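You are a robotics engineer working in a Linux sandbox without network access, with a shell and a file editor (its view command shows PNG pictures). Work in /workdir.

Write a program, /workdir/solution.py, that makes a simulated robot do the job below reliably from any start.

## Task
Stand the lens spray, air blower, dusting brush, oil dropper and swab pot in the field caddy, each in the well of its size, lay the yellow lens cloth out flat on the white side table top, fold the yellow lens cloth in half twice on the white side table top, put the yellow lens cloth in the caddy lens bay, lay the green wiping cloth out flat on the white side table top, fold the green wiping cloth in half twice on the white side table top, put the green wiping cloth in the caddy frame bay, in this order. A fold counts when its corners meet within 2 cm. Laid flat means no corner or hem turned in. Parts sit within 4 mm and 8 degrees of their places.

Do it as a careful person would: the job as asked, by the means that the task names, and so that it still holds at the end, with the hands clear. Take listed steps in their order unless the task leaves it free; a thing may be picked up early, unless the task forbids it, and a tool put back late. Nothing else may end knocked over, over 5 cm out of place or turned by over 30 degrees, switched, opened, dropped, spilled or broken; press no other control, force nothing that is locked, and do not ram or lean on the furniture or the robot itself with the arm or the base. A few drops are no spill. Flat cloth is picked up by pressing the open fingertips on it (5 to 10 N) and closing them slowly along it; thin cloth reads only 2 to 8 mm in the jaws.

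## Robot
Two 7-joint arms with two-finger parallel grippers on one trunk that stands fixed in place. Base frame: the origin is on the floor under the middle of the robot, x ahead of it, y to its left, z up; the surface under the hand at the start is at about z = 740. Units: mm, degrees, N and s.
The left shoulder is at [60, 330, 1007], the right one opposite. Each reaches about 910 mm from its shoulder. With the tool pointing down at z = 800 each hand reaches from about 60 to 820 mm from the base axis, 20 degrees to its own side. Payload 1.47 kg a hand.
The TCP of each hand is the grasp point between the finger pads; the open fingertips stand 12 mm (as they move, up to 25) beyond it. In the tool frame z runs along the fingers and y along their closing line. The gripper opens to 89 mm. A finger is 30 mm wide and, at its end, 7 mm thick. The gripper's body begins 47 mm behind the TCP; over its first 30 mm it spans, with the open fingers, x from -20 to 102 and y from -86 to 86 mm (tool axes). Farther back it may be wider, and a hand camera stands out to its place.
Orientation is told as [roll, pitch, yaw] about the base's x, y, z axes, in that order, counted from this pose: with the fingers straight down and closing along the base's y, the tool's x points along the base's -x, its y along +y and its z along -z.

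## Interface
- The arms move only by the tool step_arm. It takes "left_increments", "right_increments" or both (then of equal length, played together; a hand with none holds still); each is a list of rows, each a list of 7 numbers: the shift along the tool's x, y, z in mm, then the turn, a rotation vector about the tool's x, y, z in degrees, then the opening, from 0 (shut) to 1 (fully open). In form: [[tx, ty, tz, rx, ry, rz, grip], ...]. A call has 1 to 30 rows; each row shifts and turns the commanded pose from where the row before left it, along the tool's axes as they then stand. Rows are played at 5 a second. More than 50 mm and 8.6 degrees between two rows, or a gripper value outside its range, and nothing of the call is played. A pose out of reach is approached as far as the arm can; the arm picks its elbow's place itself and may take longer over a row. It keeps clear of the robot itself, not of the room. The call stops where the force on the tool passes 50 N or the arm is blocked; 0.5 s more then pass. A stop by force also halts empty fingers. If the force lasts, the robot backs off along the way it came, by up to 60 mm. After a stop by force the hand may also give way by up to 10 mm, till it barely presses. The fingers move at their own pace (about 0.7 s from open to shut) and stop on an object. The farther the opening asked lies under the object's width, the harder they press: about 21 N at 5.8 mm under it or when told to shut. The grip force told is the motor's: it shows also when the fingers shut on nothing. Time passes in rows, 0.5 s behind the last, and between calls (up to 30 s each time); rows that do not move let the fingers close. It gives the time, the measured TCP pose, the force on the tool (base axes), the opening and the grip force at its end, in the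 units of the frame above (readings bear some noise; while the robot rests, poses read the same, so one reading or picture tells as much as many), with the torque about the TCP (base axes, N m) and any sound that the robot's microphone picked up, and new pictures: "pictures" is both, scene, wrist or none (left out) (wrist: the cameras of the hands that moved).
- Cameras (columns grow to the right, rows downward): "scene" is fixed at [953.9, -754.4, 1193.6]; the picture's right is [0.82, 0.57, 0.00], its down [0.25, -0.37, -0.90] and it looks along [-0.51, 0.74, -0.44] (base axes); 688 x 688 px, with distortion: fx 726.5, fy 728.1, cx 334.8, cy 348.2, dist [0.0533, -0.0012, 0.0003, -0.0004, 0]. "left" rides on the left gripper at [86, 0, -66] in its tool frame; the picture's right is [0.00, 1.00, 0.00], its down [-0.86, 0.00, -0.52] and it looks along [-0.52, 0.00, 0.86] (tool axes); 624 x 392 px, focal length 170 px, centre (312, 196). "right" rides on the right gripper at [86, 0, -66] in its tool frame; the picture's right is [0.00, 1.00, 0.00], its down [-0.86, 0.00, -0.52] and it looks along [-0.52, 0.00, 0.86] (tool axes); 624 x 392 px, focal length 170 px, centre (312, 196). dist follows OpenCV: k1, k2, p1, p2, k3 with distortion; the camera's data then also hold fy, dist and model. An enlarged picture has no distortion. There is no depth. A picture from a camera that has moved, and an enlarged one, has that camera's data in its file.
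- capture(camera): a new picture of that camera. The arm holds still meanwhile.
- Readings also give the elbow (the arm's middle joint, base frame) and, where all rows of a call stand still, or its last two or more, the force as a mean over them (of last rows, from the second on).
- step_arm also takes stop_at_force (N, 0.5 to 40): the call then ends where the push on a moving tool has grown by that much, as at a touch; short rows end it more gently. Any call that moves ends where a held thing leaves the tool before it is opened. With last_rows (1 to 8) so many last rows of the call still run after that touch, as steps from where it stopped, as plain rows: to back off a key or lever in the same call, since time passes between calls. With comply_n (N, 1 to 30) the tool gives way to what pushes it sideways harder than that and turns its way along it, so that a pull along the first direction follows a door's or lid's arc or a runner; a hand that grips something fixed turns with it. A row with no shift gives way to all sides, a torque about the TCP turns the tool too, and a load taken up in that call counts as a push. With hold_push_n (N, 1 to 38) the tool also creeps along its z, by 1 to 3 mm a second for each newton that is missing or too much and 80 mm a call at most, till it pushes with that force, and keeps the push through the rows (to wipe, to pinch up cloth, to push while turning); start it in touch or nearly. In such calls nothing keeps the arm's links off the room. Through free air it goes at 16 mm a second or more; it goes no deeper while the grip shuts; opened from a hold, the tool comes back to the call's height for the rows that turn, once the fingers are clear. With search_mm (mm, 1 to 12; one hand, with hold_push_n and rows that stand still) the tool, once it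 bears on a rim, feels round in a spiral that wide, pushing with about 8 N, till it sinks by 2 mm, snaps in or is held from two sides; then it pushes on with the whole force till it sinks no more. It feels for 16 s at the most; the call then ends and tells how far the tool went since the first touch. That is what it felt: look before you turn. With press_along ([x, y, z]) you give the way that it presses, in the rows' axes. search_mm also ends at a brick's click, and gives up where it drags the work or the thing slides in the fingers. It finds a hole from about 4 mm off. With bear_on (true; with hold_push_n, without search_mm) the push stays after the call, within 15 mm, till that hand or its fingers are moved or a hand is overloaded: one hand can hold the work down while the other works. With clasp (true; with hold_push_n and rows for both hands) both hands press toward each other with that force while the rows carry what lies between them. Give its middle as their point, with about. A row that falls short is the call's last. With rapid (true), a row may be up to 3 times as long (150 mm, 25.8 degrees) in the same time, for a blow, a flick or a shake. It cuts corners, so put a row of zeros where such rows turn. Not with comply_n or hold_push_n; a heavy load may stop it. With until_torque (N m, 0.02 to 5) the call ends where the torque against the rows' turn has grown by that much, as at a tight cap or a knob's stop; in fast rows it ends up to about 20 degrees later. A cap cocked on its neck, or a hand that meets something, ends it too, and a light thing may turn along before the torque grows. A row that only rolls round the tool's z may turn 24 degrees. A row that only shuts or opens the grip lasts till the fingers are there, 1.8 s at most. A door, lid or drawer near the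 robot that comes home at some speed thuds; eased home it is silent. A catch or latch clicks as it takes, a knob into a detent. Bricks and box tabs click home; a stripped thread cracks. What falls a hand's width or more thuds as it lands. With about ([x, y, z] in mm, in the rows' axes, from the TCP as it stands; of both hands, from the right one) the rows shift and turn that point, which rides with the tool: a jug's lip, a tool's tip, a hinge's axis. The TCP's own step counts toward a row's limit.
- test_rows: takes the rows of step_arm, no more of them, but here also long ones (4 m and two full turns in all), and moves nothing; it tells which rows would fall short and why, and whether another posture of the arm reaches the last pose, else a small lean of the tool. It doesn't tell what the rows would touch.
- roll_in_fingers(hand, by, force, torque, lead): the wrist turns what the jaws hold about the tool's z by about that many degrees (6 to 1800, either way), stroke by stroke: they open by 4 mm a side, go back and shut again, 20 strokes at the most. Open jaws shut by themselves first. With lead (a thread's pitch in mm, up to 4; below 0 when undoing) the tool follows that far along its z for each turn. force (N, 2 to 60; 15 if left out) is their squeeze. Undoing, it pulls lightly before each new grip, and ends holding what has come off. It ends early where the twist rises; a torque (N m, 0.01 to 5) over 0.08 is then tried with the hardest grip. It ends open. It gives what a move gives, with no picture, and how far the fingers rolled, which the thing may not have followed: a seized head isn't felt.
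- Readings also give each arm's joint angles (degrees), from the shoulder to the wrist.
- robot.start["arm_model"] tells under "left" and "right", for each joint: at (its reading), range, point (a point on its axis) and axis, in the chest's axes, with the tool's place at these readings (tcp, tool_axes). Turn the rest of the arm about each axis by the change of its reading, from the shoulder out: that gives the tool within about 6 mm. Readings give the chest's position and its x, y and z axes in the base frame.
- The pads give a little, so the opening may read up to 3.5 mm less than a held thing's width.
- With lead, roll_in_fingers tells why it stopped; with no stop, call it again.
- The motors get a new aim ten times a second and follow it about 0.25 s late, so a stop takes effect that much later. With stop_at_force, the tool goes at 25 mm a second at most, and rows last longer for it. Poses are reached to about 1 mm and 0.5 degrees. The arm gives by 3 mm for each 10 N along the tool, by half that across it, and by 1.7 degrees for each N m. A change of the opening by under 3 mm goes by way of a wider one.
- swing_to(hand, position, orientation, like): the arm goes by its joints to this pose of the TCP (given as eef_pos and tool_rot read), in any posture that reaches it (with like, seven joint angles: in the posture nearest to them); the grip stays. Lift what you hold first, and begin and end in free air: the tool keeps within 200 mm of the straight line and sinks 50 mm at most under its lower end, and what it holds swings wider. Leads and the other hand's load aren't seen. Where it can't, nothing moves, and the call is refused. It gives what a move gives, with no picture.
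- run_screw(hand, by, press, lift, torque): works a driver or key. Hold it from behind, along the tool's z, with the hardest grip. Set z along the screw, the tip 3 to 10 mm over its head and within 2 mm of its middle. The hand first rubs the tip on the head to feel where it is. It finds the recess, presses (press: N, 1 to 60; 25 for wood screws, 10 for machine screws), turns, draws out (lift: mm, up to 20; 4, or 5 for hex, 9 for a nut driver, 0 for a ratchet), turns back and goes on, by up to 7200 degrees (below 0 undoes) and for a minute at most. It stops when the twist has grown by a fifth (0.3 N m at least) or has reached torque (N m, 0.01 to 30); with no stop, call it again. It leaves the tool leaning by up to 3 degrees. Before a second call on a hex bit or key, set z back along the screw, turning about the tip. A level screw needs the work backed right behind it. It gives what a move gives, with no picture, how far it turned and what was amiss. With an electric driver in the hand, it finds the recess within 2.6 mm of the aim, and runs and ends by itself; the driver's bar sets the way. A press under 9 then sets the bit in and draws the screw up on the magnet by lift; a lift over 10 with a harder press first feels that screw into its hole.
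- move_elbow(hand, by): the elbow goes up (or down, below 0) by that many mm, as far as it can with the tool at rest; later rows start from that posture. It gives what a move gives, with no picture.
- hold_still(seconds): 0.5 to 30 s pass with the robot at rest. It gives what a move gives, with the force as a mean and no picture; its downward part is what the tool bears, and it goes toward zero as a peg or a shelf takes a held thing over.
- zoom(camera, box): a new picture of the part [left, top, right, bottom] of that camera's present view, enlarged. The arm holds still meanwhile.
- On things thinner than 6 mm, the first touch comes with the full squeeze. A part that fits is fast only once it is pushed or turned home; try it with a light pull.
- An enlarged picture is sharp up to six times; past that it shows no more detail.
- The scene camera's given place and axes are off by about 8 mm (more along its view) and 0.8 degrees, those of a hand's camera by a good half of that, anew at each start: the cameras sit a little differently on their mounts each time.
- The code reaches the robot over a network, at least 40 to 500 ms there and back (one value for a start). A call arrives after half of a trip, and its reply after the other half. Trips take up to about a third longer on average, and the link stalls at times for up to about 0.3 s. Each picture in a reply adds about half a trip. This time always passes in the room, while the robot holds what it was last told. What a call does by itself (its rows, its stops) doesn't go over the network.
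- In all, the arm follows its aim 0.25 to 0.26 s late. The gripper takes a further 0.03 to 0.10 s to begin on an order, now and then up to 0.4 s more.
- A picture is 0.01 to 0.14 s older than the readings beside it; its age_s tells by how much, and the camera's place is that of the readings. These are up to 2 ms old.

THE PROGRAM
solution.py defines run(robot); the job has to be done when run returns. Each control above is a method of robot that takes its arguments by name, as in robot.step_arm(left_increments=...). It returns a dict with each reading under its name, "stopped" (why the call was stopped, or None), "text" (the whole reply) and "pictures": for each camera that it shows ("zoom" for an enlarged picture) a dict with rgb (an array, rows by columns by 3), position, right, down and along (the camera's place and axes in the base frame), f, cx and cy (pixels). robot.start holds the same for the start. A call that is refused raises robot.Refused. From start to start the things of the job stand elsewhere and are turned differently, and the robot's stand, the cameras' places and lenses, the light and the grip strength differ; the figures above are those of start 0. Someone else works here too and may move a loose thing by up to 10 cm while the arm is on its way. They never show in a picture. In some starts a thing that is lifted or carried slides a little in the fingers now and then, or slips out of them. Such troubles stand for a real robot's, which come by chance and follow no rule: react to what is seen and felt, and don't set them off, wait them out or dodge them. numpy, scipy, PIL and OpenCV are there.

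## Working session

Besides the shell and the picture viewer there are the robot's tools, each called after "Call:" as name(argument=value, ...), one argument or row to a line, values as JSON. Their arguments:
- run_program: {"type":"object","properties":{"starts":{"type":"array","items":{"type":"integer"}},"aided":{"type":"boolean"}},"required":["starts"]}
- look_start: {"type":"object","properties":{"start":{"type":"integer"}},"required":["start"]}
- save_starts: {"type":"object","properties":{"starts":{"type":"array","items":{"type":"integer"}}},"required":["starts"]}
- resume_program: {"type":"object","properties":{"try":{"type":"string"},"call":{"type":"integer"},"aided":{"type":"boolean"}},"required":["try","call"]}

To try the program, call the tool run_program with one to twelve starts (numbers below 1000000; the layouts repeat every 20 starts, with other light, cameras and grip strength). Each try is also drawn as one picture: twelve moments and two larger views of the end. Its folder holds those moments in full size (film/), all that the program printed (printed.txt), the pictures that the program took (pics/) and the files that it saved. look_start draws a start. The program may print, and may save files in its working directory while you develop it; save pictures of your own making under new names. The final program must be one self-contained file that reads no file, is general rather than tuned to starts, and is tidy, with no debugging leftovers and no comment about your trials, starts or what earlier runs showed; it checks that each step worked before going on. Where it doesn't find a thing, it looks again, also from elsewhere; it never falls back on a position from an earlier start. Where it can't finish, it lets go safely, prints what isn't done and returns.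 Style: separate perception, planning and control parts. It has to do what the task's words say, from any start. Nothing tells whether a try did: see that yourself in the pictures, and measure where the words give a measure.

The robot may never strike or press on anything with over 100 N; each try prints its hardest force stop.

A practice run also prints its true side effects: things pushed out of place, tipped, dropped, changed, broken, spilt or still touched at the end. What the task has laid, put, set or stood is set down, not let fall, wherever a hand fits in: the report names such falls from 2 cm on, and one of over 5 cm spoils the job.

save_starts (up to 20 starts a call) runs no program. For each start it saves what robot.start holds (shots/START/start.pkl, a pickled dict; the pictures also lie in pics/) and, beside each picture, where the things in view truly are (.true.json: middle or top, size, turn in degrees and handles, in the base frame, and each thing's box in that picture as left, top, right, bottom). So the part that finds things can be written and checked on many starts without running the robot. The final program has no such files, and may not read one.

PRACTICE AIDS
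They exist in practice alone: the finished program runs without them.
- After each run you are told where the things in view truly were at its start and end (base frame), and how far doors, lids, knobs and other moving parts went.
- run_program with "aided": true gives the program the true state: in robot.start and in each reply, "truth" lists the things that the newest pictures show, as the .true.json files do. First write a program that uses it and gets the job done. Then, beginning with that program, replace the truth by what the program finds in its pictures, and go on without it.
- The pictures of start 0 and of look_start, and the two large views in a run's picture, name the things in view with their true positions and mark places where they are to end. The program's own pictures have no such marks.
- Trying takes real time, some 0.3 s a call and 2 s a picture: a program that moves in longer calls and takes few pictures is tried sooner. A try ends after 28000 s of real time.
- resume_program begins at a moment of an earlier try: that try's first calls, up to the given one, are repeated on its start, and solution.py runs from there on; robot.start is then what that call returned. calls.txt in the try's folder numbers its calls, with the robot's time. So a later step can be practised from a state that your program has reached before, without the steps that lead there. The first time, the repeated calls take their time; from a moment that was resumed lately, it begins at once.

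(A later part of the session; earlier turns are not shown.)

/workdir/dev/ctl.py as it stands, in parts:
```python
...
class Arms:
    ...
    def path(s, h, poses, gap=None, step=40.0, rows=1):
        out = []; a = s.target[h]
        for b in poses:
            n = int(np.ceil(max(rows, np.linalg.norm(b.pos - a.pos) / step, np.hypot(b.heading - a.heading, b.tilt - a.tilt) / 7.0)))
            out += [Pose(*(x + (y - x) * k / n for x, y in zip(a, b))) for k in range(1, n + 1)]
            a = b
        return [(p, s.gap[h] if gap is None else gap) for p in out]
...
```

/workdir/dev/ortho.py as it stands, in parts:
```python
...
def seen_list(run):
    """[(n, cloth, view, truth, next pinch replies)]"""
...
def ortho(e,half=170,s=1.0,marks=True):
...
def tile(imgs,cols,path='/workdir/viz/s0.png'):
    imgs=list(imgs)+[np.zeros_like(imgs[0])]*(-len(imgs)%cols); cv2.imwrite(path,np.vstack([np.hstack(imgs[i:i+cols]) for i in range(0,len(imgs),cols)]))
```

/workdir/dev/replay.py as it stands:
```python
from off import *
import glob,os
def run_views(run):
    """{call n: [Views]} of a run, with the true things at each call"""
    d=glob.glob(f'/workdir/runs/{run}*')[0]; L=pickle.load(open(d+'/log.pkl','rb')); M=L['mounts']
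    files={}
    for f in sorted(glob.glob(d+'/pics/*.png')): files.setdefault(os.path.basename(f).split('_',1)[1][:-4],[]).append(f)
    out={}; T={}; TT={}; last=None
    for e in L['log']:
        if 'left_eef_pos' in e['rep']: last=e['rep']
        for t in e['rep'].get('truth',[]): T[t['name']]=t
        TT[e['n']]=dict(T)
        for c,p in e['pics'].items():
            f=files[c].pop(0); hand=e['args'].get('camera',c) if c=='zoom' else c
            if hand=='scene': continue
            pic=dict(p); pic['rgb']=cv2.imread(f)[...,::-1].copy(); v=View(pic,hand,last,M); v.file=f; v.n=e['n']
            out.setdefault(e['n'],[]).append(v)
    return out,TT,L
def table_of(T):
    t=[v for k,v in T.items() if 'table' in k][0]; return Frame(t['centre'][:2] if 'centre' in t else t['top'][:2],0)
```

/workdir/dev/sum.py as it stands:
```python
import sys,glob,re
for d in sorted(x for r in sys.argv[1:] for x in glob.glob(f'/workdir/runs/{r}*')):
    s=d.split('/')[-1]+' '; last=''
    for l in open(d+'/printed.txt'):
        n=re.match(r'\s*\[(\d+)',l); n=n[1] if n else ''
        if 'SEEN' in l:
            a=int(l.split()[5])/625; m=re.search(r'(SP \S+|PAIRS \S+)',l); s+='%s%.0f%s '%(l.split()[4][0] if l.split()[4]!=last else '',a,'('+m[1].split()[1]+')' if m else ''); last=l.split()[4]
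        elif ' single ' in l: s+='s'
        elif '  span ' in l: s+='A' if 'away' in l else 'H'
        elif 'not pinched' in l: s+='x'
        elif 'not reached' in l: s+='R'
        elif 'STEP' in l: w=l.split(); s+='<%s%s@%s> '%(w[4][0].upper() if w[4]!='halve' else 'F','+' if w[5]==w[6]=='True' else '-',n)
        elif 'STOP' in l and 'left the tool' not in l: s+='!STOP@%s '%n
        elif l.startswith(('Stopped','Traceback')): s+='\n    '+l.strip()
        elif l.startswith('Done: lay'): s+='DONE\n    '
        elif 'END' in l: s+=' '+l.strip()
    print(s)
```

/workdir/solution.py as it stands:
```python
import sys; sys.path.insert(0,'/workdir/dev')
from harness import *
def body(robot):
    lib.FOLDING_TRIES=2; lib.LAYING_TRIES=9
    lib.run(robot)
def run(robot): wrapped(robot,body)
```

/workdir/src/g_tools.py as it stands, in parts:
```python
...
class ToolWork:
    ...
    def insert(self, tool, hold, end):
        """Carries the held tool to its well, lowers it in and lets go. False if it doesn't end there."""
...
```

```bash
cd /workdir; for r in 183 185 188 190 192 195; do echo "== $r"; grep -B1 -A6 "STEP even_corners True" runs/080_start$r/printed.txt | grep -E "SEEN|pinched|hangs|release" | cut -c1-260; done
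```

```text
== 183
[176 t410 r979] SEEN yellow 15699 [128.0,136.0] [11.8,16.6,1.4,0.0] open 0.25 top 769.0 [[536,60,741],[536,64,743],[554,72,741],[545,50,741]] SP 24/24
[180 t423 r1023]   pinched ((3.50 [447.6,52.2,770.7]) (7.70 [446.9,-33.2,768.1]))
[182 t428 r1055]   hangs [[-2,50,-137],[27,36,-110],[27,47,-139],[15,36,-136]]
[183 t432 r1084]   release ((3.20 [444.6,-125.0,775.8]) (2.80 [443.7,-211.3,776.5]))
[189 t450 r1133] SEEN yellow 16457 [130.3,134.0] [5.0,2.2,2.5,1.5] open 0.25 top 766.0 [[553,-112,745],[534,-118,748],[560,-115,745],[556,-126,746]] SP 26/26
== 185
[147 t341 r801] SEEN yellow 16496 [130.0,133.0] [4.9,3.2,10.0,6.2] open 0.26 top 757.0 [[501,76,743],[469,60,741],[500,81,741],[510,64,741]] SP 41/41
[151 t352 r839]   pinched ((7.70 [396.7,60.9,771.0]) (3.20 [399.2,-25.1,767.1]))
[153 t357 r873]   hangs [[11,63,-125],[-16,30,-122],[-4,53,-143],[2,46,-145]]
[154 t360 r900]   release ((2.90 [343.1,-122.2,777.5]) (2.80 [343.8,-210.7,775.0]))
[163 t381 r954] SEEN yellow 17443 [134.6,137.6] [3.8,1.4,1.9,10.2] open 0.27 top 764.0 [[446,-101,747],[458,-115,745],[457,-108,746],[460,-116,747]] SP 21/21
[246 t556 r1445] SEEN green 17072 [134.7,139.1] [8.0,11.5,0.0,0.0] open 0.26 top 770.0 [[503,45,741],[491,51,741],[507,61,741],[498,55,741]] SP 19/19
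[251 t568 r1477]   pinched ((6.20 [398.4,48.1,772.1]) (7.00 [394.2,-39.1,768.5]))
[254 t575 r1525]   hangs [[-44,44,-134],[-45,47,-127],[-29,66,-121],[-42,57,-123]]
[255 t578 r1546]   release ((2.90 [512.2,-128.3,778.3]) (3.40 [512.7,-214.9,776.8]))
[260 t591 r1568] SEEN green 18633 [139.5,157.1] [6.6,15.5,31.2,10.2] open 0.27 top 775.0 [[620,-139,745],[610,-127,745],[614,-99,746],[617,-122,745]] SP 40/40
[408 t933 r2294] SEEN green 16407 [128.6,134.3] [0.0,1.6,1.4,4.0] open 0.25 top 761.0 [[499,75,744],[477,58,741],[508,65,741],[499,63,746]] SP 32/32
[412 t945 r2315]   pinched ((2.20 [394.0,52.4,771.0]) (3.70 [403.9,-32.8,769.5]))
[414 t951 r2340]   hangs [[-24,40,-132],[-37,31,-124],[-37,18,-152],[-23,21,-138]]
[415 t954 r2359]   release ((1.90 [505.8,-129.2,776.5]) (3.90 [510.2,-214.8,777.9]))
[420 t966 r2376] SEEN green 16873 [131.0,141.2] [7.1,8.5,18.2,10.1] open 0.25 top 767.0 [[616,-126,748],[608,-141,745],[627,-159,745],[630,-146,754]] SP 35/35
== 188
[216 t505 r1225] SEEN yellow 16065 [127.2,136.2] [4.9,7.8,4.2,2.6] open 0.25 top 757.0 [[519,52,748],[506,61,741],[507,64,744],[507,61,743]] SP 17/17
[220 t517 r1266]   pinched ((2.80 [405.6,58.2,771.0]) (3.10 [395.9,-29.5,767.4]))
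[222 t522 r1312]   hangs [[11,40,-151],[-12,46,-145],[18,62,-126],[5,58,-127]]
[223 t526 r1339]   release ((2.30 [292.4,-122.7,775.3]) (3.10 [291.7,-211.5,776.2]))
[232 t543 r1369] SEEN yellow 17566 [139.1,140.2] [2.7,0.0,15.1,8.6] open 0.27 top 760.0 [[416,-121,751],[407,-113,745],[394,-101,745],[393,-104,745]] SP 30/30
[332 t784 r1874] SEEN green 16050 [129.3,129.3] [6.4,7.1,0.0,2.6] open 0.25 top 762.0 [[506,59,741],[491,64,741],[505,64,745],[504,59,744]] SP 16/16
[336 t796 r1892]   pinched ((3.60 [399.0,48.2,772.5]) (3.20 [400.5,-38.6,768.2]))
[338 t802 r1916]   hangs [[-36,55,-131],[-40,45,-129],[-7,86,-103],[-8,50,-84]]
[339 t806 r1932]   release ((3.60 [461.1,-128.3,777.5]) (3.20 [459.4,-217.5,776.6]))
[345 t825 r1963] SEEN green 16823 [135.9,152.9] [5.0,14.3,7.6,14.9] open 0.25 top 779.0 [[573,-122,745],[549,-128,745],[550,-98,764],[567,-118,745]] SP 33/38
[488 t1146 r2515] SEEN green 17192 [133.0,141.0] [0.0,6.7,14.6,2.5] open 0.26 top 768.0 [[502,64,753],[488,69,741],[517,49,741],[520,42,741]] SP 42/42
[493 t1158 r2533]   pinched ((2.40 [397.9,48.5,771.2]) (4.40 [397.7,-38.5,768.4]))
[495 t1163 r2556]   hangs [[-21,53,-124],[-37,61,-122],[-32,30,-157],[-24,26,-156]]
[496 t1167 r2573]   release ((2.40 [456.6,-130.4,775.8]) (4.10 [456.6,-218.5,775.2]))
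[501 t1184 r2595] SEEN green 19332 [142.0,155.4] [0.0,7.9,26.4,5.6] open 0.27 top 776.0 [[561,-116,756],[552,-114,745],[580,-153,747],[589,-147,755]] SP 50/51
== 190
[299 t653 r1581] SEEN yellow 16340 [129.5,134.3] [3.8,1.4,8.2,2.6] open 0.26 top 758.0 [[515,98,743],[507,106,742],[502,106,744],[501,106,741]] SP 16/16
[303 t666 r1620]   pinched ((8.60 [401.8,104.7,771.5]) (3.00 [389.6,19.0,767.5]))
[305 t670 r1647]   hangs [[-5,45,-152],[3,52,-135],[7,54,-130],[-9,52,-140]]
[306 t674 r1665]   release ((4.10 [296.7,-73.8,779.6]) (3.00 [291.6,-162.2,775.7]))
[315 t693 r1695] SEEN yellow 16978 [131.4,136.3] [1.2,1.1,7.4,2.8] open 0.26 top 760.0 [[413,-66,751],[404,-60,746],[402,-60,747],[403,-59,745]] SP 13/14
[426 t952 r2121] SEEN green 16186 [128.4,130.0] [2.2,6.6,0.0,6.0] open 0.25 top 763.0 [[503,115,741],[488,119,741],[497,118,744],[501,113,743]] SP 16/16
[430 t963 r2139]   pinched ((2.90 [395.2,99.2,772.1]) (2.60 [398.1,13.1,768.9]))
[432 t968 r2159]   hangs [[-44,-39,-183],[-24,42,-141],[-27,50,-134],[-37,-46,-180]]
[433 t972 r2171]   release ((2.00 [456.8,-79.2,776.4]) (2.10 [458.4,-167.6,775.0]))
[439 t986 r2186] SEEN green 19825 [144.0,169.0] [11.4,12.4,4.2,4.2] open 0.28 top 790.0 [[576,-165,747],[564,-96,746],[571,-72,745],[583,-192,745]] PAIRS 28
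[539 t1228 r2604] SEEN green 16040 [129.8,131.1] [2.4,1.7,6.3,3.9] open 0.25 top 764.0 [[499,122,742],[494,114,742],[488,120,744],[492,106,746]] SP 17/18
[544 t1240 r2627]   pinched ((3.60 [398.0,99.1,772.0]) (3.60 [400.7,13.6,768.8]))
[546 t1246 r2656]   hangs [[-37,53,-122],[-36,42,-124],[-39,39,-133],[-28,57,-108]]
[547 t1250 r2678]   release ((4.20 [458.0,-81.7,776.5]) (3.00 [456.4,-169.1,775.0]))
[553 t1264 r2696] SEEN green 17798 [136.0,143.1] [8.0,13.7,11.9,7.3] open 0.26 top 763.0 [[566,-81,745],[561,-86,748],[571,-90,746],[568,-82,745]] SP 11/11
== 192
[165 t365 r803] SEEN yellow 16364 [130.1,133.6] [1.9,6.2,7.5,2.4] open 0.26 top 758.0 [[498,76,742],[500,71,742],[498,85,741],[483,85,741]] SP 22/22
[169 t376 r840]   pinched ((2.20 [392.4,55.2,770.2]) (9.20 [402.0,-30.9,768.0]))
[171 t381 r871]   hangs [[30,43,-130],[14,25,-147],[2,21,-172],[-11,48,-144]]
[172 t384 r897]   release ((2.20 [342.6,-125.5,775.0]) (3.20 [344.6,-213.4,777.3]))
[181 t401 r931] SEEN yellow 18260 [137.8,153.0] [0.0,20.7,21.7,6.8] open 0.28 top 771.0 [[457,-123,746],[468,-143,753],[474,-150,771],[460,-117,745]] SP 36/44
[282 t635 r1554] SEEN yellow 15732 [130.3,137.0] [14.5,6.6,14.2,6.1] open 0.25 top 762.0 [[525,38,741],[500,49,741],[511,60,744],[512,55,741]] SP 27/27
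[286 t645 r1588]   pinched ((6.60 [409.0,52.8,771.1]) (7.70 [398.5,-32.5,769.1]))
[288 t650 r1628]   hangs [[-1,54,-156],[-3,51,-150],[15,47,-128],[13,49,-133]]
[289 t654 r1650]   release ((3.90 [345.5,-131.4,778.1]) (2.90 [345.8,-219.0,777.6]))
[298 t671 r1670] SEEN yellow 17803 [131.0,140.4] [1.7,6.9,5.4,3.8] open 0.27 top 759.0 [[470,-119,747],[468,-118,745],[450,-121,752],[452,-122,749]] SP 20/21
[381 t863 r1987] SEEN green 16479 [130.8,131.2] [0.0,2.5,4.8,0.0] open 0.26 top 756.0 [[491,70,741],[494,75,745],[495,74,744],[494,70,742]] SP 6/7
[386 t875 r2006]   pinched ((6.80 [390.3,53.0,773.1]) (7.10 [397.0,-37.0,768.8]))
[388 t881 r2056]   hangs [[-35,45,-143],[-27,47,-138],[-33,25,-159],[-35,23,-157]]
[389 t885 r2078]   release ((2.70 [505.6,-132.8,775.8]) (4.20 [511.1,-221.9,779.1]))
[394 t897 r2095] SEEN green 17910 [143.1,151.0] [4.2,25.1,20.6,7.9] open 0.26 top 770.0 [[622,-135,745],[618,-119,745],[636,-167,750],[636,-160,746]] SP 51/52
== 195
[259 t594 r1184] SEEN yellow 16030 [127.4,130.2] [3.1,2.6,5.6,1.5] open 0.24 top 769.0 [[507,115,744],[506,115,743],[513,109,743],[485,112,742]] SP 28/28
[264 t606 r1219]   pinched ((2.80 [402.3,104.4,771.6]) (8.40 [399.5,17.5,767.9]))
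[266 t611 r1252]   hangs [[7,67,-128],[15,50,-147],[-3,43,-156],[-1,56,-126]]
[267 t614 r1275]   release ((1.90 [291.8,-73.0,777.5]) (3.30 [293.2,-162.3,775.6]))
[275 t629 r1303] SEEN yellow 18141 [138.4,148.0] [12.4,4.0,7.2,18.8] open 0.27 top 768.0 [[395,-47,749],[415,-64,749],[422,-71,750],[389,-57,745]] SP 36/36
[421 t945 r1993] SEEN green 16294 [129.2,130.0] [2.4,11.1,1.3,3.2] open 0.25 top 764.0 [[504,116,743],[505,115,741],[498,116,741],[460,100,741]] SP 47/47
[426 t956 r2013]   pinched ((2.60 [396.0,101.7,773.0]) (8.10 [397.8,13.8,769.3]))
[428 t962 r2034]   hangs [[-33,51,-133],[-40,-15,-178],[-46,-2,-175],[-41,41,-104]]
[429 t965 r2046]   release ((2.60 [458.8,-77.1,775.9]) (2.40 [456.4,-166.9,776.6]))
[434 t976 r2061] SEEN green 18394 [143.4,156.6] [8.8,17.7,2.7,7.1] open 0.26 top 779.0 [[568,-72,745],[576,-136,745],[570,-128,749],[525,-83,745]] SP 74/74
[533 t1199 r2467] SEEN green 16073 [128.9,137.0] [5.0,0.0,6.3,7.4] open 0.25 top 765.0 [[475,115,747],[506,91,742],[502,115,744],[485,93,744]] SP 39/40
[538 t1210 r2485]   pinched ((4.70 [403.8,94.5,772.4]) (4.30 [404.8,7.7,768.5]))
[541 t1217 r2512]   hangs [[-31,52,-121],[-4,28,-127],[-22,57,-121],[-26,37,-116]]
[542 t1220 r2526]   release ((4.70 [459.9,-81.3,777.2]) (4.00 [456.4,-168.8,776.1]))
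[548 t1239 r2557] SEEN green 17178 [135.1,138.6] [2.4,4.5,8.4,5.5] open 0.25 top 770.0 [[548,-72,750],[571,-105,758],[565,-69,756],[539,-94,752]] SP 40/41
```

```bash
cd /workdir; ls dev runs/079*; ls runs | sed 's/_start/:/' | tr '\n' ' ' | cut -c1-2500; grep -h -E "RESULT|BAY " runs/0[3-7]*/printed.txt | wc -l
```

```text
dev:
__pycache__
base.py
build.py
cal_test.py
cl0.py
cl1.py
cl2.py
ctl.py
data.py
ed.py
exp.py
fake.py
grip_test.py
harness.py
ik.py
io_.py
items0.py
jl.py
lab.py
lab2.py
last.py
lib.py
off.py
ortho.py
pr.sh
prof_test.py
replay.py
res.sh
rs.py
seq.py
sheet.py
show.py
sum.py
t_cal.py
t_held.py
t_things.py
wells_test.py
whole.py

runs/079_start160:
calls.txt
film
film.png
log.pkl
pics
printed.txt
solution.py
002:0 003:0 003:1 003:4 004:5 005:5 006:5 007:5 008:5 009:5 010:5 011:5 012:5 013:5 014:5 015:5 016:5 017:5 018:5 019:0 019:1 019:10 019:11 019:12 019:2 019:3 019:4 019:6 019:7 019:8 019:9 020:12 020:13 020:14 020:15 020:17 020:18 020:19 020:3 021:12 021:13 021:14 021:15 021:17 021:18 021:19 021:3 022:100 022:101 022:102 022:104 022:105 022:106 022:108 022:110 022:112 022:114 022:115 022:118 023:100 024:100 025:100 026:100 027:100 028:100 029:100 030:100 031:100 032:100 033:100 034:100 035:100 036:100 037:100 038:100 039:100 040:100 041:100 042:100 043:100 044:100 045:100 046:100 047:120 047:121 047:122 047:124 047:125 047:126 047:128 047:130 047:132 047:134 047:135 047:138 048:120 048:121 048:122 048:124 048:125 048:126 048:128 048:130 048:132 048:134 048:135 048:138 049:124 050:124 051:140 051:141 051:142 051:143 051:144 051:145 051:146 051:147 051:148 051:149 051:150 051:151 052:149 053:149 054:149 055:150 056:145 057:148 058:151 059:148 060:148 061:151 062:148 063:148 064:148 065:148 066:148 067:148 068:148 069:148 070:148 071:152 071:153 071:154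 071:155 071:156 071:157 071:158 071:159 071:160 071:161 071:168 071:170 072:160 073:160 074:160 075:160 076:160 077:160 078:160 079:160 080:180 080:181 080:183 080:184 080:185 080:186 080:188 080:190 080:192 080:194 080:195 080:197 
20
```

```bash
cd /workdir; cat dev/ortho.py; cat /tmp/v4.py; grep -n "def cloth_outline" -A42 src/g_tools.py; grep -n "def arms_apart" -A22 src/e_plan.py; grep -n "def clearance" -B22 -A16 src/e_plan.py
```

```text
from replay import *
import re
def seen_list(run):
    """[(n, cloth, view, truth, next pinch replies)]"""
    V,TT,L=run_views(run); d=glob.glob(f'/workdir/runs/{run}*')[0]; R={e['n']:e['rep'] for e in L['log']}; out=[]
    for l in open(d+'/printed.txt'):
        if 'SEEN' in l:
            n=int(l[1:].split()[0]); c=CLOTHS['green' in l]; k=max(m for m in V if m<=n and 'zoom' in V[m][0].file); out.append(dict(n=n,cloth=c,view=V[k][0],T=TT[n].get(c.name),pinch=None,table=table_of(TT[0]),run=d[-3:]))
        if '  pinched' in l and out and out[-1]['pinch'] is None:
            n=int(l[1:].split()[0]); out[-1]['pinch']=(R[n-1],R[n])
    return out
def ortho(e,half=170,s=1.0,marks=True):
    v=e['view']; o,_=find_outline(v,e["cloth"],e["table"],np.r_[np.mean(e["T"]["own_corners"],0)[:2],742]); m=o.middle; k=np.arange(half,-half,-1/s)
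    G=np.stack(np.meshgrid(m[0]+k,m[1]+k,indexing='ij'),-1); rgb=cv2.imread(v.file); P=at_height(G,742)
    img=np.dstack([v.sample(rgb[...,i].astype(np.float32),P) for i in range(3)]).clip(0,255).astype(np.uint8).copy()
    px=lambda p:(int((m[1]+half-p[1])*s),int((m[0]+half-p[0])*s))
    if marks:
        if e['T']:
            for c in e['T']['own_corners']: cv2.circle(img,px(c),3,(0,0,255) if c[2]<748 else (255,0,255),-1)
        if e['pinch']:
            for h in HANDS:
                p,A=read_pose(e['pinch'][0],h)
                if p[2]<790:
                    g=e['pinch'][0][h+'_finger_gap']/2
                    for sg in (1,-1): cv2.polylines(img,[np.array([px(p+A@(x,sg*y,25)) for x,y in ((15,g),(15,g+7),(-15,g+7),(-15,g))])],True,(255,255,255) if e['pinch'][1][h+'_finger_gap']>.5 else (0,0,0),1)
    cv2.putText(img,f"{e['run']} {e['n']} {e['T'] and e['T']['lies_open']}",(3,12),0,.45,(255,0,0),1)
    return img
def tile(imgs,cols,path='/workdir/viz/s0.png'):
    imgs=list(imgs)+[np.zeros_like(imgs[0])]*(-len(imgs)%cols); cv2.imwrite(path,np.vstack([np.hstack(imgs[i:i+cols]) for i in range(0,len(imgs),cols)]))
import sys; sys.path.insert(0,'/workdir/dev')
from ortho import *
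imgs=[]
for r in sys.argv[1:]:
  for d in sorted(glob.glob(f'/workdir/runs/{r}*')):
    S=seen_list(os.path.basename(d)); N=[int(l[1:].split()[0]) for l in open(d+'/printed.txt') if 'STEP put' in l]
    for n in N:
        i=max(i for i,e in enumerate(S) if e['n']<=n)
        imgs+=[ortho(x,h,125/h) for x,h in zip([S[i-4],S[i-3],S[i-2],S[i]],(150,140,90,100))]
imgs=[cv2.resize(x,(250,250)) for x in imgs]
tile(imgs[:40],8); tile(imgs[40:],8,'/workdir/viz/s1.png') if imgs[40:] else 0
124:    def cloth_outline(self, cloth, place):
125-        """Looks at a cloth from straight above, beginning where it is believed to be."""
126-        arms, scene, best = self.arms, self.scene, None
127-        for count in range(4):
128-            by_caddy = scene.caddy.to_local(place)[1] < CADDY_SIZE[1] / 2
129-            hand, other = HANDS[::-1] if by_caddy else HANDS
130-            pose = viewing_pose(place, 290 if by_caddy else 370, 0, 10)
131-            pose.pos[1] = min(pose.pos[1], scene.table.origin[1] + TABLE_SIZE[1] / 2 - 120)
132-            while reach_margin(hand, pose) < 10 and pose.pos[0] > 400:
133-                pose.pos[0] -= 20
134-            if length(arms.position(hand) - arms.position(other)) < 230:
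135-                self.visit(None, "none", **{hand: arms.lifted(hand, HOVER_Z), other: PARK[other]})
136-            self.visit(None, "none", **{hand: pose, other: PARK[other]})
137-            frame = place + box_corners((260 if by_caddy else 360) + 80 * count)
138-            view = arms.look(hand, at_height(frame, TABLE_Z))
139-            outline, whole = find_outline(view, cloth, scene.table,
140-                                          at_height(place, TABLE_Z + 2 + CADDY_FLOOR * by_caddy))
141-            if outline is not None and whole and length(outline.middle - place) < 70:
142-                return outline
143-            best = outline or best
144-            place = self.find_cloth(cloth)[0] if outline is None else outline.middle
145-        if best is None:
146-            raise Trouble(f"the {cloth.name} was not found")
147-        return best
148-
149-    def circle_round(self, spot):
150-        """Enlarged pictures of a spot from three sides."""
151-        hand = "left" if spot[1] > 0 and length((spot - SHOULDER["right"])[:2]) > 720 else "right"
152-        ahead, views = bearing(spot - SHOULDER[hand]), []
153-        self.free_hand(hand)
154-        for turn in (180, -70, 70):
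155-            pose = viewing_pose(spot[:2] + 85 * toward(ahead + turn), 295, ahead)
156-            pose.pos[1] = min(pose.pos[1], PARK["left"].pos[1])
157-            while reach_margin(hand, pose) < 10 and length(pose.pos[:2]) > 500:
158-                pose.pos[:2] -= 20 * toward(ahead)
159-            self.visit(FULL_GAP, "none", **{hand: pose})
160-            views.append(self.arms.look(hand, spot + at_height(box_corners(180), 0)))
161-        return views
162-
163-
164-class ToolWork:
165-    """Stands the tools in their wells. The left hand helps only where the right one can't reach."""
166-
85:def arms_apart(poses):
86-    """Whether the two arms keep clear of each other. The elbows' places are less sure than the hands'."""
87-    left, right = (np.column_stack([arm_line(hand, poses[hand]), radii])
88-                   for hand, radii in (("left", (110, 62, 58, 63)), ("right", (80, 62, 58, 63))))
89-    left, right = (np.linspace(line[:-1], line[1:], 12).reshape(-1, 4) for line in (left, right))
90-    return bool((length(left[:, None, :3] - right[:, :3]) > left[:, None, 3] + right[:, 3]).all())
91-
92-
93-def easy_heading(hand, xy, heading, period=360.0):
94-    """The lap of this heading that twists the wrist least."""
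95-    ahead = bearing(np.asarray(xy)[:2] - SHOULDER[hand][:2])
96-    return ahead + (heading - ahead + period / 2) % period - period / 2
97-
98-
99-class ArmModel:
100-    """An arm's joints. Its lean is the angle by which the elbow is swung from straight up to the right."""
101-
102-    def __init__(self, start, hand):
103-        self.joints, self.chest = start["arm_model"][hand], np.array(start["chest position"], float)
104-
105-    def links(self, angles):
106-        """A point on each joint's axis, the axes, the TCP and the tool's axes."""
107-        joints, points, axes = self.joints, np.zeros((7, 3)), np.zeros((7, 3))
161-
162-def tool_skin(tool, stance):
163-    """Points on a tool's surface."""
164-    across = np.linalg.svd(stance.axis[None])[2][1:]
165-    return np.vstack([stance.foot + height * stance.axis
166-                      + circle(tool_radius(tool, height), 8.0)[0] @ across
167-                      for height in np.linspace(0, tool_height(tool), 8)])
168-
169-
170-def placed(points, pose):
171-    """Points that ride with a hand, in the base frame."""
172-    return points @ tool_axes(*pose[1:]).T + pose.pos
173-
174-
175-def in_hand(points, pose):
176-    return (points - pose.pos) @ tool_axes(*pose[1:])
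177-
178-
179-def level_gap(block, points):
180-    return length(np.maximum(abs(block.frame.to_local(points)) - block.half, 0)) - block.radius
181-
182-
183:def clearance(pose, gap, blocks, least=0.0):
184-    """How far the gripper stays from the blocks when it comes down to this pose, if over the least."""
185-    points = placed(gripper_skin(round(gap)), pose)
186-    nearest = 40.0
187-    for block in blocks:
188-        low = points[points[:, 2] < block.top + nearest]
189-        if len(low) and level_gap(block, pose.pos) < 330:
190-            nearest = min(nearest, np.hypot(np.maximum(level_gap(block, low), 0),
191-                                            np.maximum(low[:, 2] - block.top, 0)).min())
192-            if nearest <= least:
193-                break
194-    return float(nearest)
195-
196-
197-def low_route(start, end, load, blocks):
198-    """Poses from above start to above end, as low as keeps the hand and its load (in tool axes) clear."""
199-    skin = np.vstack([load, gripper_skin(round(np.ptp(load[:, 1])))[::2]])
```

```bash
cd /workdir; for d in runs/00[4-9]* runs/01[0-8]* runs/02[3-9]* runs/03* runs/04[0-6]* runs/049* runs/050* runs/05[2-9]* runs/06* runs/070* runs/07[2-9]*; do echo -n "$(basename $d | cut -c1-3): "; grep -h -E "RESULT|BAY |JOG| SP " $d/printed.txt | sed -E 's/.*(RESULT [0-9\/]+|BAY [0-9\/]+|JOG [0-9\/]+|SP [0-9\/]+).*/\1/' | tr '\n' ' ' | cut -c1-150; echo; done | awk 'NF>1'; for r in 034 040 044 066 070; do echo "--- $r"; cat runs/${r}*/solution.py | tail -n +3 | cut -c1-260 | head -12; done
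```

```text
027: RESULT 30/30 
028: RESULT 23/23 
029: RESULT 67/67 
030: RESULT 89/89 
031: RESULT 17/17 
032: RESULT 37/37 
033: RESULT 48/48 
034: RESULT 125/125 
035: RESULT 46/46 
036: RESULT 22/22 
037: RESULT 60/60 
038: RESULT 17/17 JOG 17/17 
039: RESULT 24/24 JOG 24/24 
040: RESULT 23/23 JOG 23/23 
041: RESULT 16/16 JOG 12/12 BAY 26/26 
042: RESULT 13/14 JOG 11/16 BAY 21/21 
043: BAY 15/17 
044: BAY 9/16 
045: SP 61/61 SP 59/59 
056: SP 70/70 SP 67/68 SP 70/70 
057: SP 31/31 SP 25/25 SP 29/29 
058: SP 31/31 SP 28/28 SP 28/28 
059: SP 52/52 RESULT 52/52 
060: SP 39/42 RESULT 39/42 
061: SP 29/29 RESULT 29/29 
063: SP 27/27 SP 12/13 SP 13/13 
064: SP 13/13 
065: SP 13/13 
066: SP 13/13 
067: SP 13/13 
068: SP 13/13 SP 39/39 
069: SP 13/13 SP 70/73 
070: SP 13/13 SP 10/16 
079: SP 19/19 SP 14/15 
--- 034
def body(robot):
    V=variant(32,[dict(gap=86.),dict(gap=86.,tilt=58),dict(gap=86.,inset=26,tilt=52)]); note(str(V))
    arms,lo,w=setup(robot,'022_start100'); c=CLOTHS[0]; w.place=np.array([500,72.]); o=w.look(c)
    if V.pop('iron',0): lo.free_hand('right'); iron(w,o); o=w.look(c)
    quarter(w,c,o,**V)
def run(robot): wrapped(robot,body)
--- 040
def body(robot):
    V=variant(38,[{},dict(lean=45),dict(tilt=38)]); note(str(V))
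    arms,lo,w=setup(robot,'022_start100'); c=CLOTHS[0]; w.place=np.array([500,72.]); o=w.look(c)
    o=quarter2(w,c,o,**V); jog(w,c,o)
def run(robot): wrapped(robot,body,quiet=True)
--- 044
def body(robot):
    F=variant(43,[dict(mode='diag'),dict(mode='side')]); note(str(F))
    arms,lo,w=setup(robot,'022_start100'); c=CLOTHS[0]; w.place=np.array([530,90.]); o=w.look(c)
    tipcarry(w,c,o,**F)
def run(robot): wrapped(robot,body,quiet=True)
--- 066
def body(robot):
    push=variant(66,[4.,9.])
    arms,lo,w=setup(robot,'051_start148'); c=CLOTHS[0]; w.place=np.array([390.,0]); o=w.look(c)
    P=plan_clamping(o,76.,10.); p=P['right'].pose; at=np.r_[p.pos[:2],748]
    def pk(l): peek(arms,'right',np.r_[p.pos[:2],arms.position('right')[2]-18],40); note(l,arms.opening('right'),arms.position('right'),true_state(c))
    w.press_on(P,push); pk('pressed')
    for a,b in ((76,45),(45,22),(22,0)):
        arms.play({'right':[(arms.pose['right'],g) for g in [*np.linspace(a,b,7)[1:],b,b]]},hold_push_n=push); pk('gap %d'%b)
    q=arms.pose['right']
    for b,z in ((3,780),(15,810),(50,860)):
        arms.go('right',raised(shifted_by(q,b*toward(q.heading)),z),step=20,rest=1); pk('z %d'%z)
def run(robot): wrapped(robot,body)
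--- 070
def body(robot):
    v=variant(68,[(22,88.,0,4.),(36,56.,25,6.),(24,72.,25,5.)])
    arms,lo,w=setup(robot,'051_start148'); c=CLOTHS[0]; w.place=np.array([390.,0]); o=w.look(c); note(v)
    clamp_carry(w,c,o,*v)
def run(robot): wrapped(robot,body)
```

```bash
cd /workdir; for r in 072 073 074 075 076 077 078; do echo "--- $r"; grep -E "pinched|hang|SEEN|^\[[0-9]+ t[0-9]+ r[0-9]+\] [\(\{a-z]" runs/${r}*/printed.txt | grep -v release | sed -E 's/open.*\]\]//' | cut -c1-170 | tail -8; done; tail -n +3 runs/078*/solution.py | cut -c1-250
```

```text
--- 072
[135 t443 r214] inset 8
[149 t465 r275] inset 12
[168 t486 r294] inset 1
[252 t557 r360] SEEN yellow 16050 [102.5,260.4] [0.0,14.4,9.7,1.4]  PAIRS 9
[252 t557 r360] inset 8
[262 t583 r420] inset -5
[273 t599 r457] inset 8
[317 t652 r509] SEEN yellow 30950 [128.7,254.6] [4.8,0.0,8.7,6.5]  PAIRS 13
--- 073
[33 t360 r165] inset 8
[42 t376 r206] inset 12
[51 t393 r258] inset 1
[62 t411 r318] SEEN yellow 30934 [131.0,259.7] [0.0,2.9,5.5,11.3]  PAIRS 15
[63 t415 r320] inset 8
[72 t436 r371] inset -5
[81 t455 r423] inset 8
[93 t476 r465] SEEN yellow 30315 [130.8,260.8] [0.0,4.1,7.6,19.6]  PAIRS 17
--- 074
[2 t296 r3] SEEN yellow 31705 [128.8,256.5] [5.4,0.0,2.4,3.9]  PAIRS 9
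--- 075
[2 t296 r2] SEEN yellow 31705 [128.4,256.5] [5.4,0.0,2.0,3.8]  PAIRS 9
--- 076
[2 t296 r3] SEEN yellow 31705 [128.4,255.6] [5.0,0.0,2.3,2.8]  PAIRS 9
--- 077
[2 t296 r2] SEEN yellow 31705 [128.4,255.6] [5.0,0.0,2.3,2.8]  PAIRS 9
--- 078
[2 t296 r2] SEEN yellow 31720 [128.8,256.5] [5.4,0.0,2.4,4.1]  PAIRS 9
def body(robot):
    arms,lo,w=setup(robot,'071_start160'); c=CLOTHS[0]; w.place=np.array([465.,-10]); o=w.look(c)
    slip_test(w,c,o,*variant(74,[(6.,56.,-25,-15,12),(16.,56.,-25,-15,12),(10.,56.,-8,-30,-4),(10.,56.,-25,-15,16,5,1),(10.,38.,-20,-20,12,2.5)]))
def run(robot): wrapped(robot,body)
```

```bash
cd /workdir; cat > /tmp/q1.py <<'E'
import glob,re,sys,json,numpy as np
for d in sorted(glob.glob(f'/workdir/runs/{sys.argv[1]}*')):
    L=open(d+'/printed.txt').read().split('\n')
    for i,l in enumerate(L):
        if 'STEP quarter' in l:
            seg=L[:i][::-1]; g=lambda k,n=0:[x for x in seg if k in x][n]
            C=lambda s:np.array(json.loads(re.findall(r'\[\[.*?\]\]',s)[-1]))
            try: H=C(g('hangs')); A=C(g('SEEN')); B=C(g('SEEN',1))
            except Exception: continue
            # order: near-top, near-bottom, far-bottom, far-top by halved state
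            o=np.lexsort((B[:,2],B[:,0]>B[:,0].mean())); o=o[[1,0,2,3]]
            gaps=re.findall(r'\((\d+\.\d+) ',g('pinched'))
            f=lambda M:' '.join('%4d,%3d'%tuple(r) for r in M)
            hz=np.c_[-H[o,2],H[o,1]]; a=(A-np.median(A,0))[o,:2]; b=B[o,:2].copy(); b[:2]-=b[:2].mean(0).astype(int); b[2:]-=b[2:].mean(0).astype(int)
            print(d[-3:],g('SEEN').split()[4][0],'pre',f(b[[0,3]]*2),'| gap',gaps,'hang',f(hz),' hx',H[o,0],'| land',f(a))
E
python3 /tmp/q1.py 080
```

```text
180 y pre   12,  6   10,-18 | gap ['2.70', '2.50'] hang  158,298  159,366  159,342  120,300  hx [ 72  49 -77  56] | land   -3, -6  -19,  6    3, 12   13, -7
180 g pre    0,  6    0,  2 | gap ['3.80', '4.10'] hang  126, 56  130, 49  133, 54  129, 57  hx [-29  -4  11  14] | land  -19,  8   -1, -4    1,  2    1, -2
183 y pre   -4,  8  -10,  0 | gap ['5.10', '2.90'] hang  127, 56  128, 50  131, 59  115, 40  hx [-8  1 14  8] | land   -6,  2    3, -9   12, 11   -3, -2
185 y pre   14,-22    4,-12 | gap ['7.50', '2.80'] hang  117, 57  125, 73  129, 64  142, 43  hx [-26  -9   8   0] | land  -34, -5   -2, 15    2,  5   14,-12
185 g pre    2,  4   10,  4 | gap ['4.80', '3.70'] hang  129, 47  132, 44  125, 41  131, 49  hx [-17   5   7  18] | land   -9,  0    3, -8   -3,  0    5,  7
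185 g pre   10, -2   -4, -8 | gap ['7.00', '5.20'] hang  122, 52  141, 46  127, 57  128, 46  hx [-25  -7   8   8] | land  -24, -4    9,  1    1,  7   -1, -1
188 y pre    2,  4    6,  0 | gap ['4.00', '4.40'] hang  158,297  159,365  159,341  120,299  hx [ -26  -49 -176  -42] | land   -5,  3   12, -7   -1,  0    1,  0
188 g pre    2,  0    0, -4 | gap ['5.30', '4.70'] hang  122, 52  129, 56  127, 60  129, 47  hx [-16  -4  10   4] | land  -13,  2    1, -1    0,  1    0, -5
188 g pre    8,  4   -2,  6 | gap ['8.00', '4.90'] hang  118, 62  149, 38  146, 34  124, 62  hx [-11 -12   9  14] | land  -22, 13    9, -9   14,-16   -9,  9
190 y pre    4,  4    0, -4 | gap ['2.90', '3.10'] hang  159,342  159,366  158,298  120,300  hx [-177  -50  -27  -43] | land   -6,  3   10, -8    2,  0   -2,  0
190 g pre    0,  6    4,  2 | gap ['4.40', '4.30'] hang  119, 67  131, 60  126, 55  124, 58  hx [-20   0   2   7] | land  -19,  7    0,  2    0, -4    0, -2
190 g pre    0,  4   -8,  0 | gap ['4.30', '3.60'] hang  122, 68  127, 59  129, 64  118, 58  hx [-13 -12   8  11] | land   -9,  8   -1, -2    5,  2    1, -6
192 y pre   10,  2   -4,  0 | gap ['5.80', '10.00'] hang  119, 65  139, 68  124, 58  133, 51  hx [-9 -1  9  2] | land  -25,  7    0,  5    0, -5    2, -9
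192 y pre    0,  8    2,  2 | gap ['6.80', '5.70'] hang  158,303  159,371  159,347  120,305  hx [  22    0 -127    6] | land  -18,  8   16,-20    1, -1   -1,  1
192 g pre    0,  6    2,  4 | gap ['6.70', '5.00'] hang  127, 61  129, 58  131, 63  127, 62  hx [-16  -5   0  16] | land  -10,  5   -2, -2    2,  1    4, -1
192 g pre   -2,  4   -2,  8 | gap ['4.30', '3.90'] hang   97, 85  125, 63  123, 66  119, 65  hx [-18  -5   0  22] | land  -35, 24   -1, -1    4,  1    1, -1
195 y pre   10,  2   10,  0 | gap ['3.70', '3.40'] hang  159,342  120,300  158,297  159,365  hx [-177  -43  -27  -50] | land  -21, -3    6, -2   -1,  2    1,  3
195 g pre    4, -4    2, -2 | gap ['4.30', '3.80'] hang  119, 53  130, 56  126, 59  130, 53  hx [-19 -10  11  -4] | land  -38,-12   -3,  0    3,  0    4,  0
195 g pre   -2, 28   10,-22 | gap ['7.20', '3.60'] hang  109, 63  117, 39  128, 58  130, 39  hx [-2  5 17 14] | land  -22, 16   -9,-11    9, 11   19,-13
```

```bash
cd /workdir; cat /tmp/v1.py; python3 dev/sum.py 080 | cut -c1-330
```

```text
import sys; sys.path.insert(0,'/workdir/dev')
from ortho import *
imgs=[]
for r in sys.argv[1:]:
    S=seen_list(r)[:8]
    row=[ortho(e,150,0.8) for e in S]
    imgs+=row+[np.zeros_like(row[0])]*(8-len(row))
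tile(imgs,8)
080_start180 y26 s42 H72 A94 A98 50(25) <F+@147> 26(35/35) <Q+@161> 27(26/26) <E+@173> 27(29/29) <P+@188> DONE
    g26 s56 H77 A100 52(12) <F+@248> 26(23/24) <Q+@262> 26(12/12) <E+@275> 30(35/36) <P+@288> DONE
     [290 t644 r1742] END
080_start181 y26 s43 H47 H45 s39 s37 s38 s41 A39 s38 
    Stopped: the yellow lens cloth could not be laid flat [211 t435 r1114] END
080_start183 y26 s43 H47 A94 A95 49(10) <F+@150> 25(22/22) <Q+@164> 25(24/24) <E+@176> 26(26/26) <P+@190> DONE
    g26 s55 H70 A88 A94 H98 A96 A42 H46 s40 
    Stopped: the green wiping cloth could not be laid flat [325 t787 r1902] END
080_start184 y26 s45 H43 s45 A59 H88 A91 A86 A95 A94 
    Stopped: the yellow lens cloth could not be laid flat [249 t536 r1248] END
080_start185 y27 s38 H96 50(31) <F+@121> 27(49/50) <Q+@135> 26(41/41) <E+@147> 28(21/21) <P+@164> DONE
    g27 s62 A96 51(11) <F+@220> 27(17/17) <Q+@234> 27(19/19) <E+@246> 30(40/40) <P-@261> s29(79/79) s48(40) H46(35) H45(30) s39 H63 A99 51(21) <F+@382> 26(34/34) <Q+@396> 26(32/32) <E+@408> 27(35/35) <P+@421> DONE
     [423 t971 r2381] END
080_start186 y26 s41 H48 H48 x47 s37 s36 s34 s26 H39 
    Stopped: the yellow lens cloth could not be laid flat [242 t490 r1346] END
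080_start188 y26 s39 s39 s39 H76 A98 51(6) <F+@190> 26(20/20) <Q+@204> 26(17/17) <E+@216> 28(30/30) <P+@233> DONE
    g26 s55 A77 H99 49(5) <F+@305> 26(16/16) <Q+@320> 26(16/16) <E+@332> 27(33/38) <P-@346> s36(57) s83 A96 A86 A98 51(11) <F+@462> 28(46/46) <Q+@476> 28(42/42) <E+@488> 31(50/51) <P-@502> 
    Stopped: the green wiping cloth did not keep its folds [504 t1189 r2598] END
080_start190 y26 s43 H33 A57 H79 A80 A78 A96 A99 50(6) <F+@272> 26(20/20) <Q+@287> 26(16/16) <E+@299> 27(13/14) <P+@316> DONE
    g26 s57 H72 A95 51(5) <F+@399> 26(22/22) <Q+@414> 26(16/16) <E+@426> 32(28) <P-@440> s47 H95 A97 51(9) <F+@513> 26(18/18) <Q+@527> 26(17/18) <E+@539> 28(11/11) <P+@554> DONE
     [555 t1268 r2698] END
080_start192 y27 s43 H45 A96 51(9) <F+@139> 27(33/33) <Q+@153> 26(22/22) <E+@165> 29(36/44) <P-@182> sR29(36/44) s45 H91 A99 51(7) <F+@256> 25(45/45) <Q+@270> 25(27/27) <E+@282> 28(20/21) <P+@301> DONE
    g27 s68 A101 52(6) <F+@355> 26(17/18) <Q+@369> 26(6/7) <E+@381> 29(51/52) <P-@395> s30 s41 A48 A50 A98 52(12) <F+@509> 28(45/46) <Q-@523> 
    Stopped: the green wiping cloth did not keep its folds [526 t1200 r2653] END
080_start194 y26 s43 A56 H95 A94 A95 A96 A94 A90 A38 
    Stopped: the yellow lens cloth could not be laid flat [228 t546 r1284] END
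080_start195 y26 s44 H49 A98 51(11) <F+@233> 26(28/28) <Q+@247> 26(28/28) <E+@259> 29(36/36) <P+@276> DONE
    g26 s58 H70 A54 A72 H96 50(9) <F+@394> 26(44/44) <Q+@409> 26(47/47) <E+@421> 29(74/74) <P-@435> s50 H93 A99 52(28) <F+@507> 26(51/51) <Q+@521> 26(39/40) <E+@533> 27(40/41) <P+@549> DONE
     [551 t1244 r2560] END
080_start197 y26 s36 A31 s45 H47 H47 s33 s38 H56 A89 
    Stopped: the yellow lens cloth could not be laid flat [313 t683 r1696] END
```

```bash
cd /workdir; cat > /tmp/v1.py <<'E'
import sys; sys.path.insert(0,'/workdir/dev')
from ortho import *
imgs=[]
for r in sys.argv[1:]:
    a=0
    if ':' in r: r,a=r.split(':'); a=int(a)
    S=seen_list(r)[a:a+9]
    row=[ortho(e,160,0.68) for e in S]
    imgs+=row+[np.zeros_like(row[0])]*(9-len(row))
tile(imgs,9)
E
python3 /tmp/v1.py 080_start181 080_start186 080_start197:1 080_start184:1 080_start194:1 080_start183:10 080_start190:1
```

```text
(no output)
```

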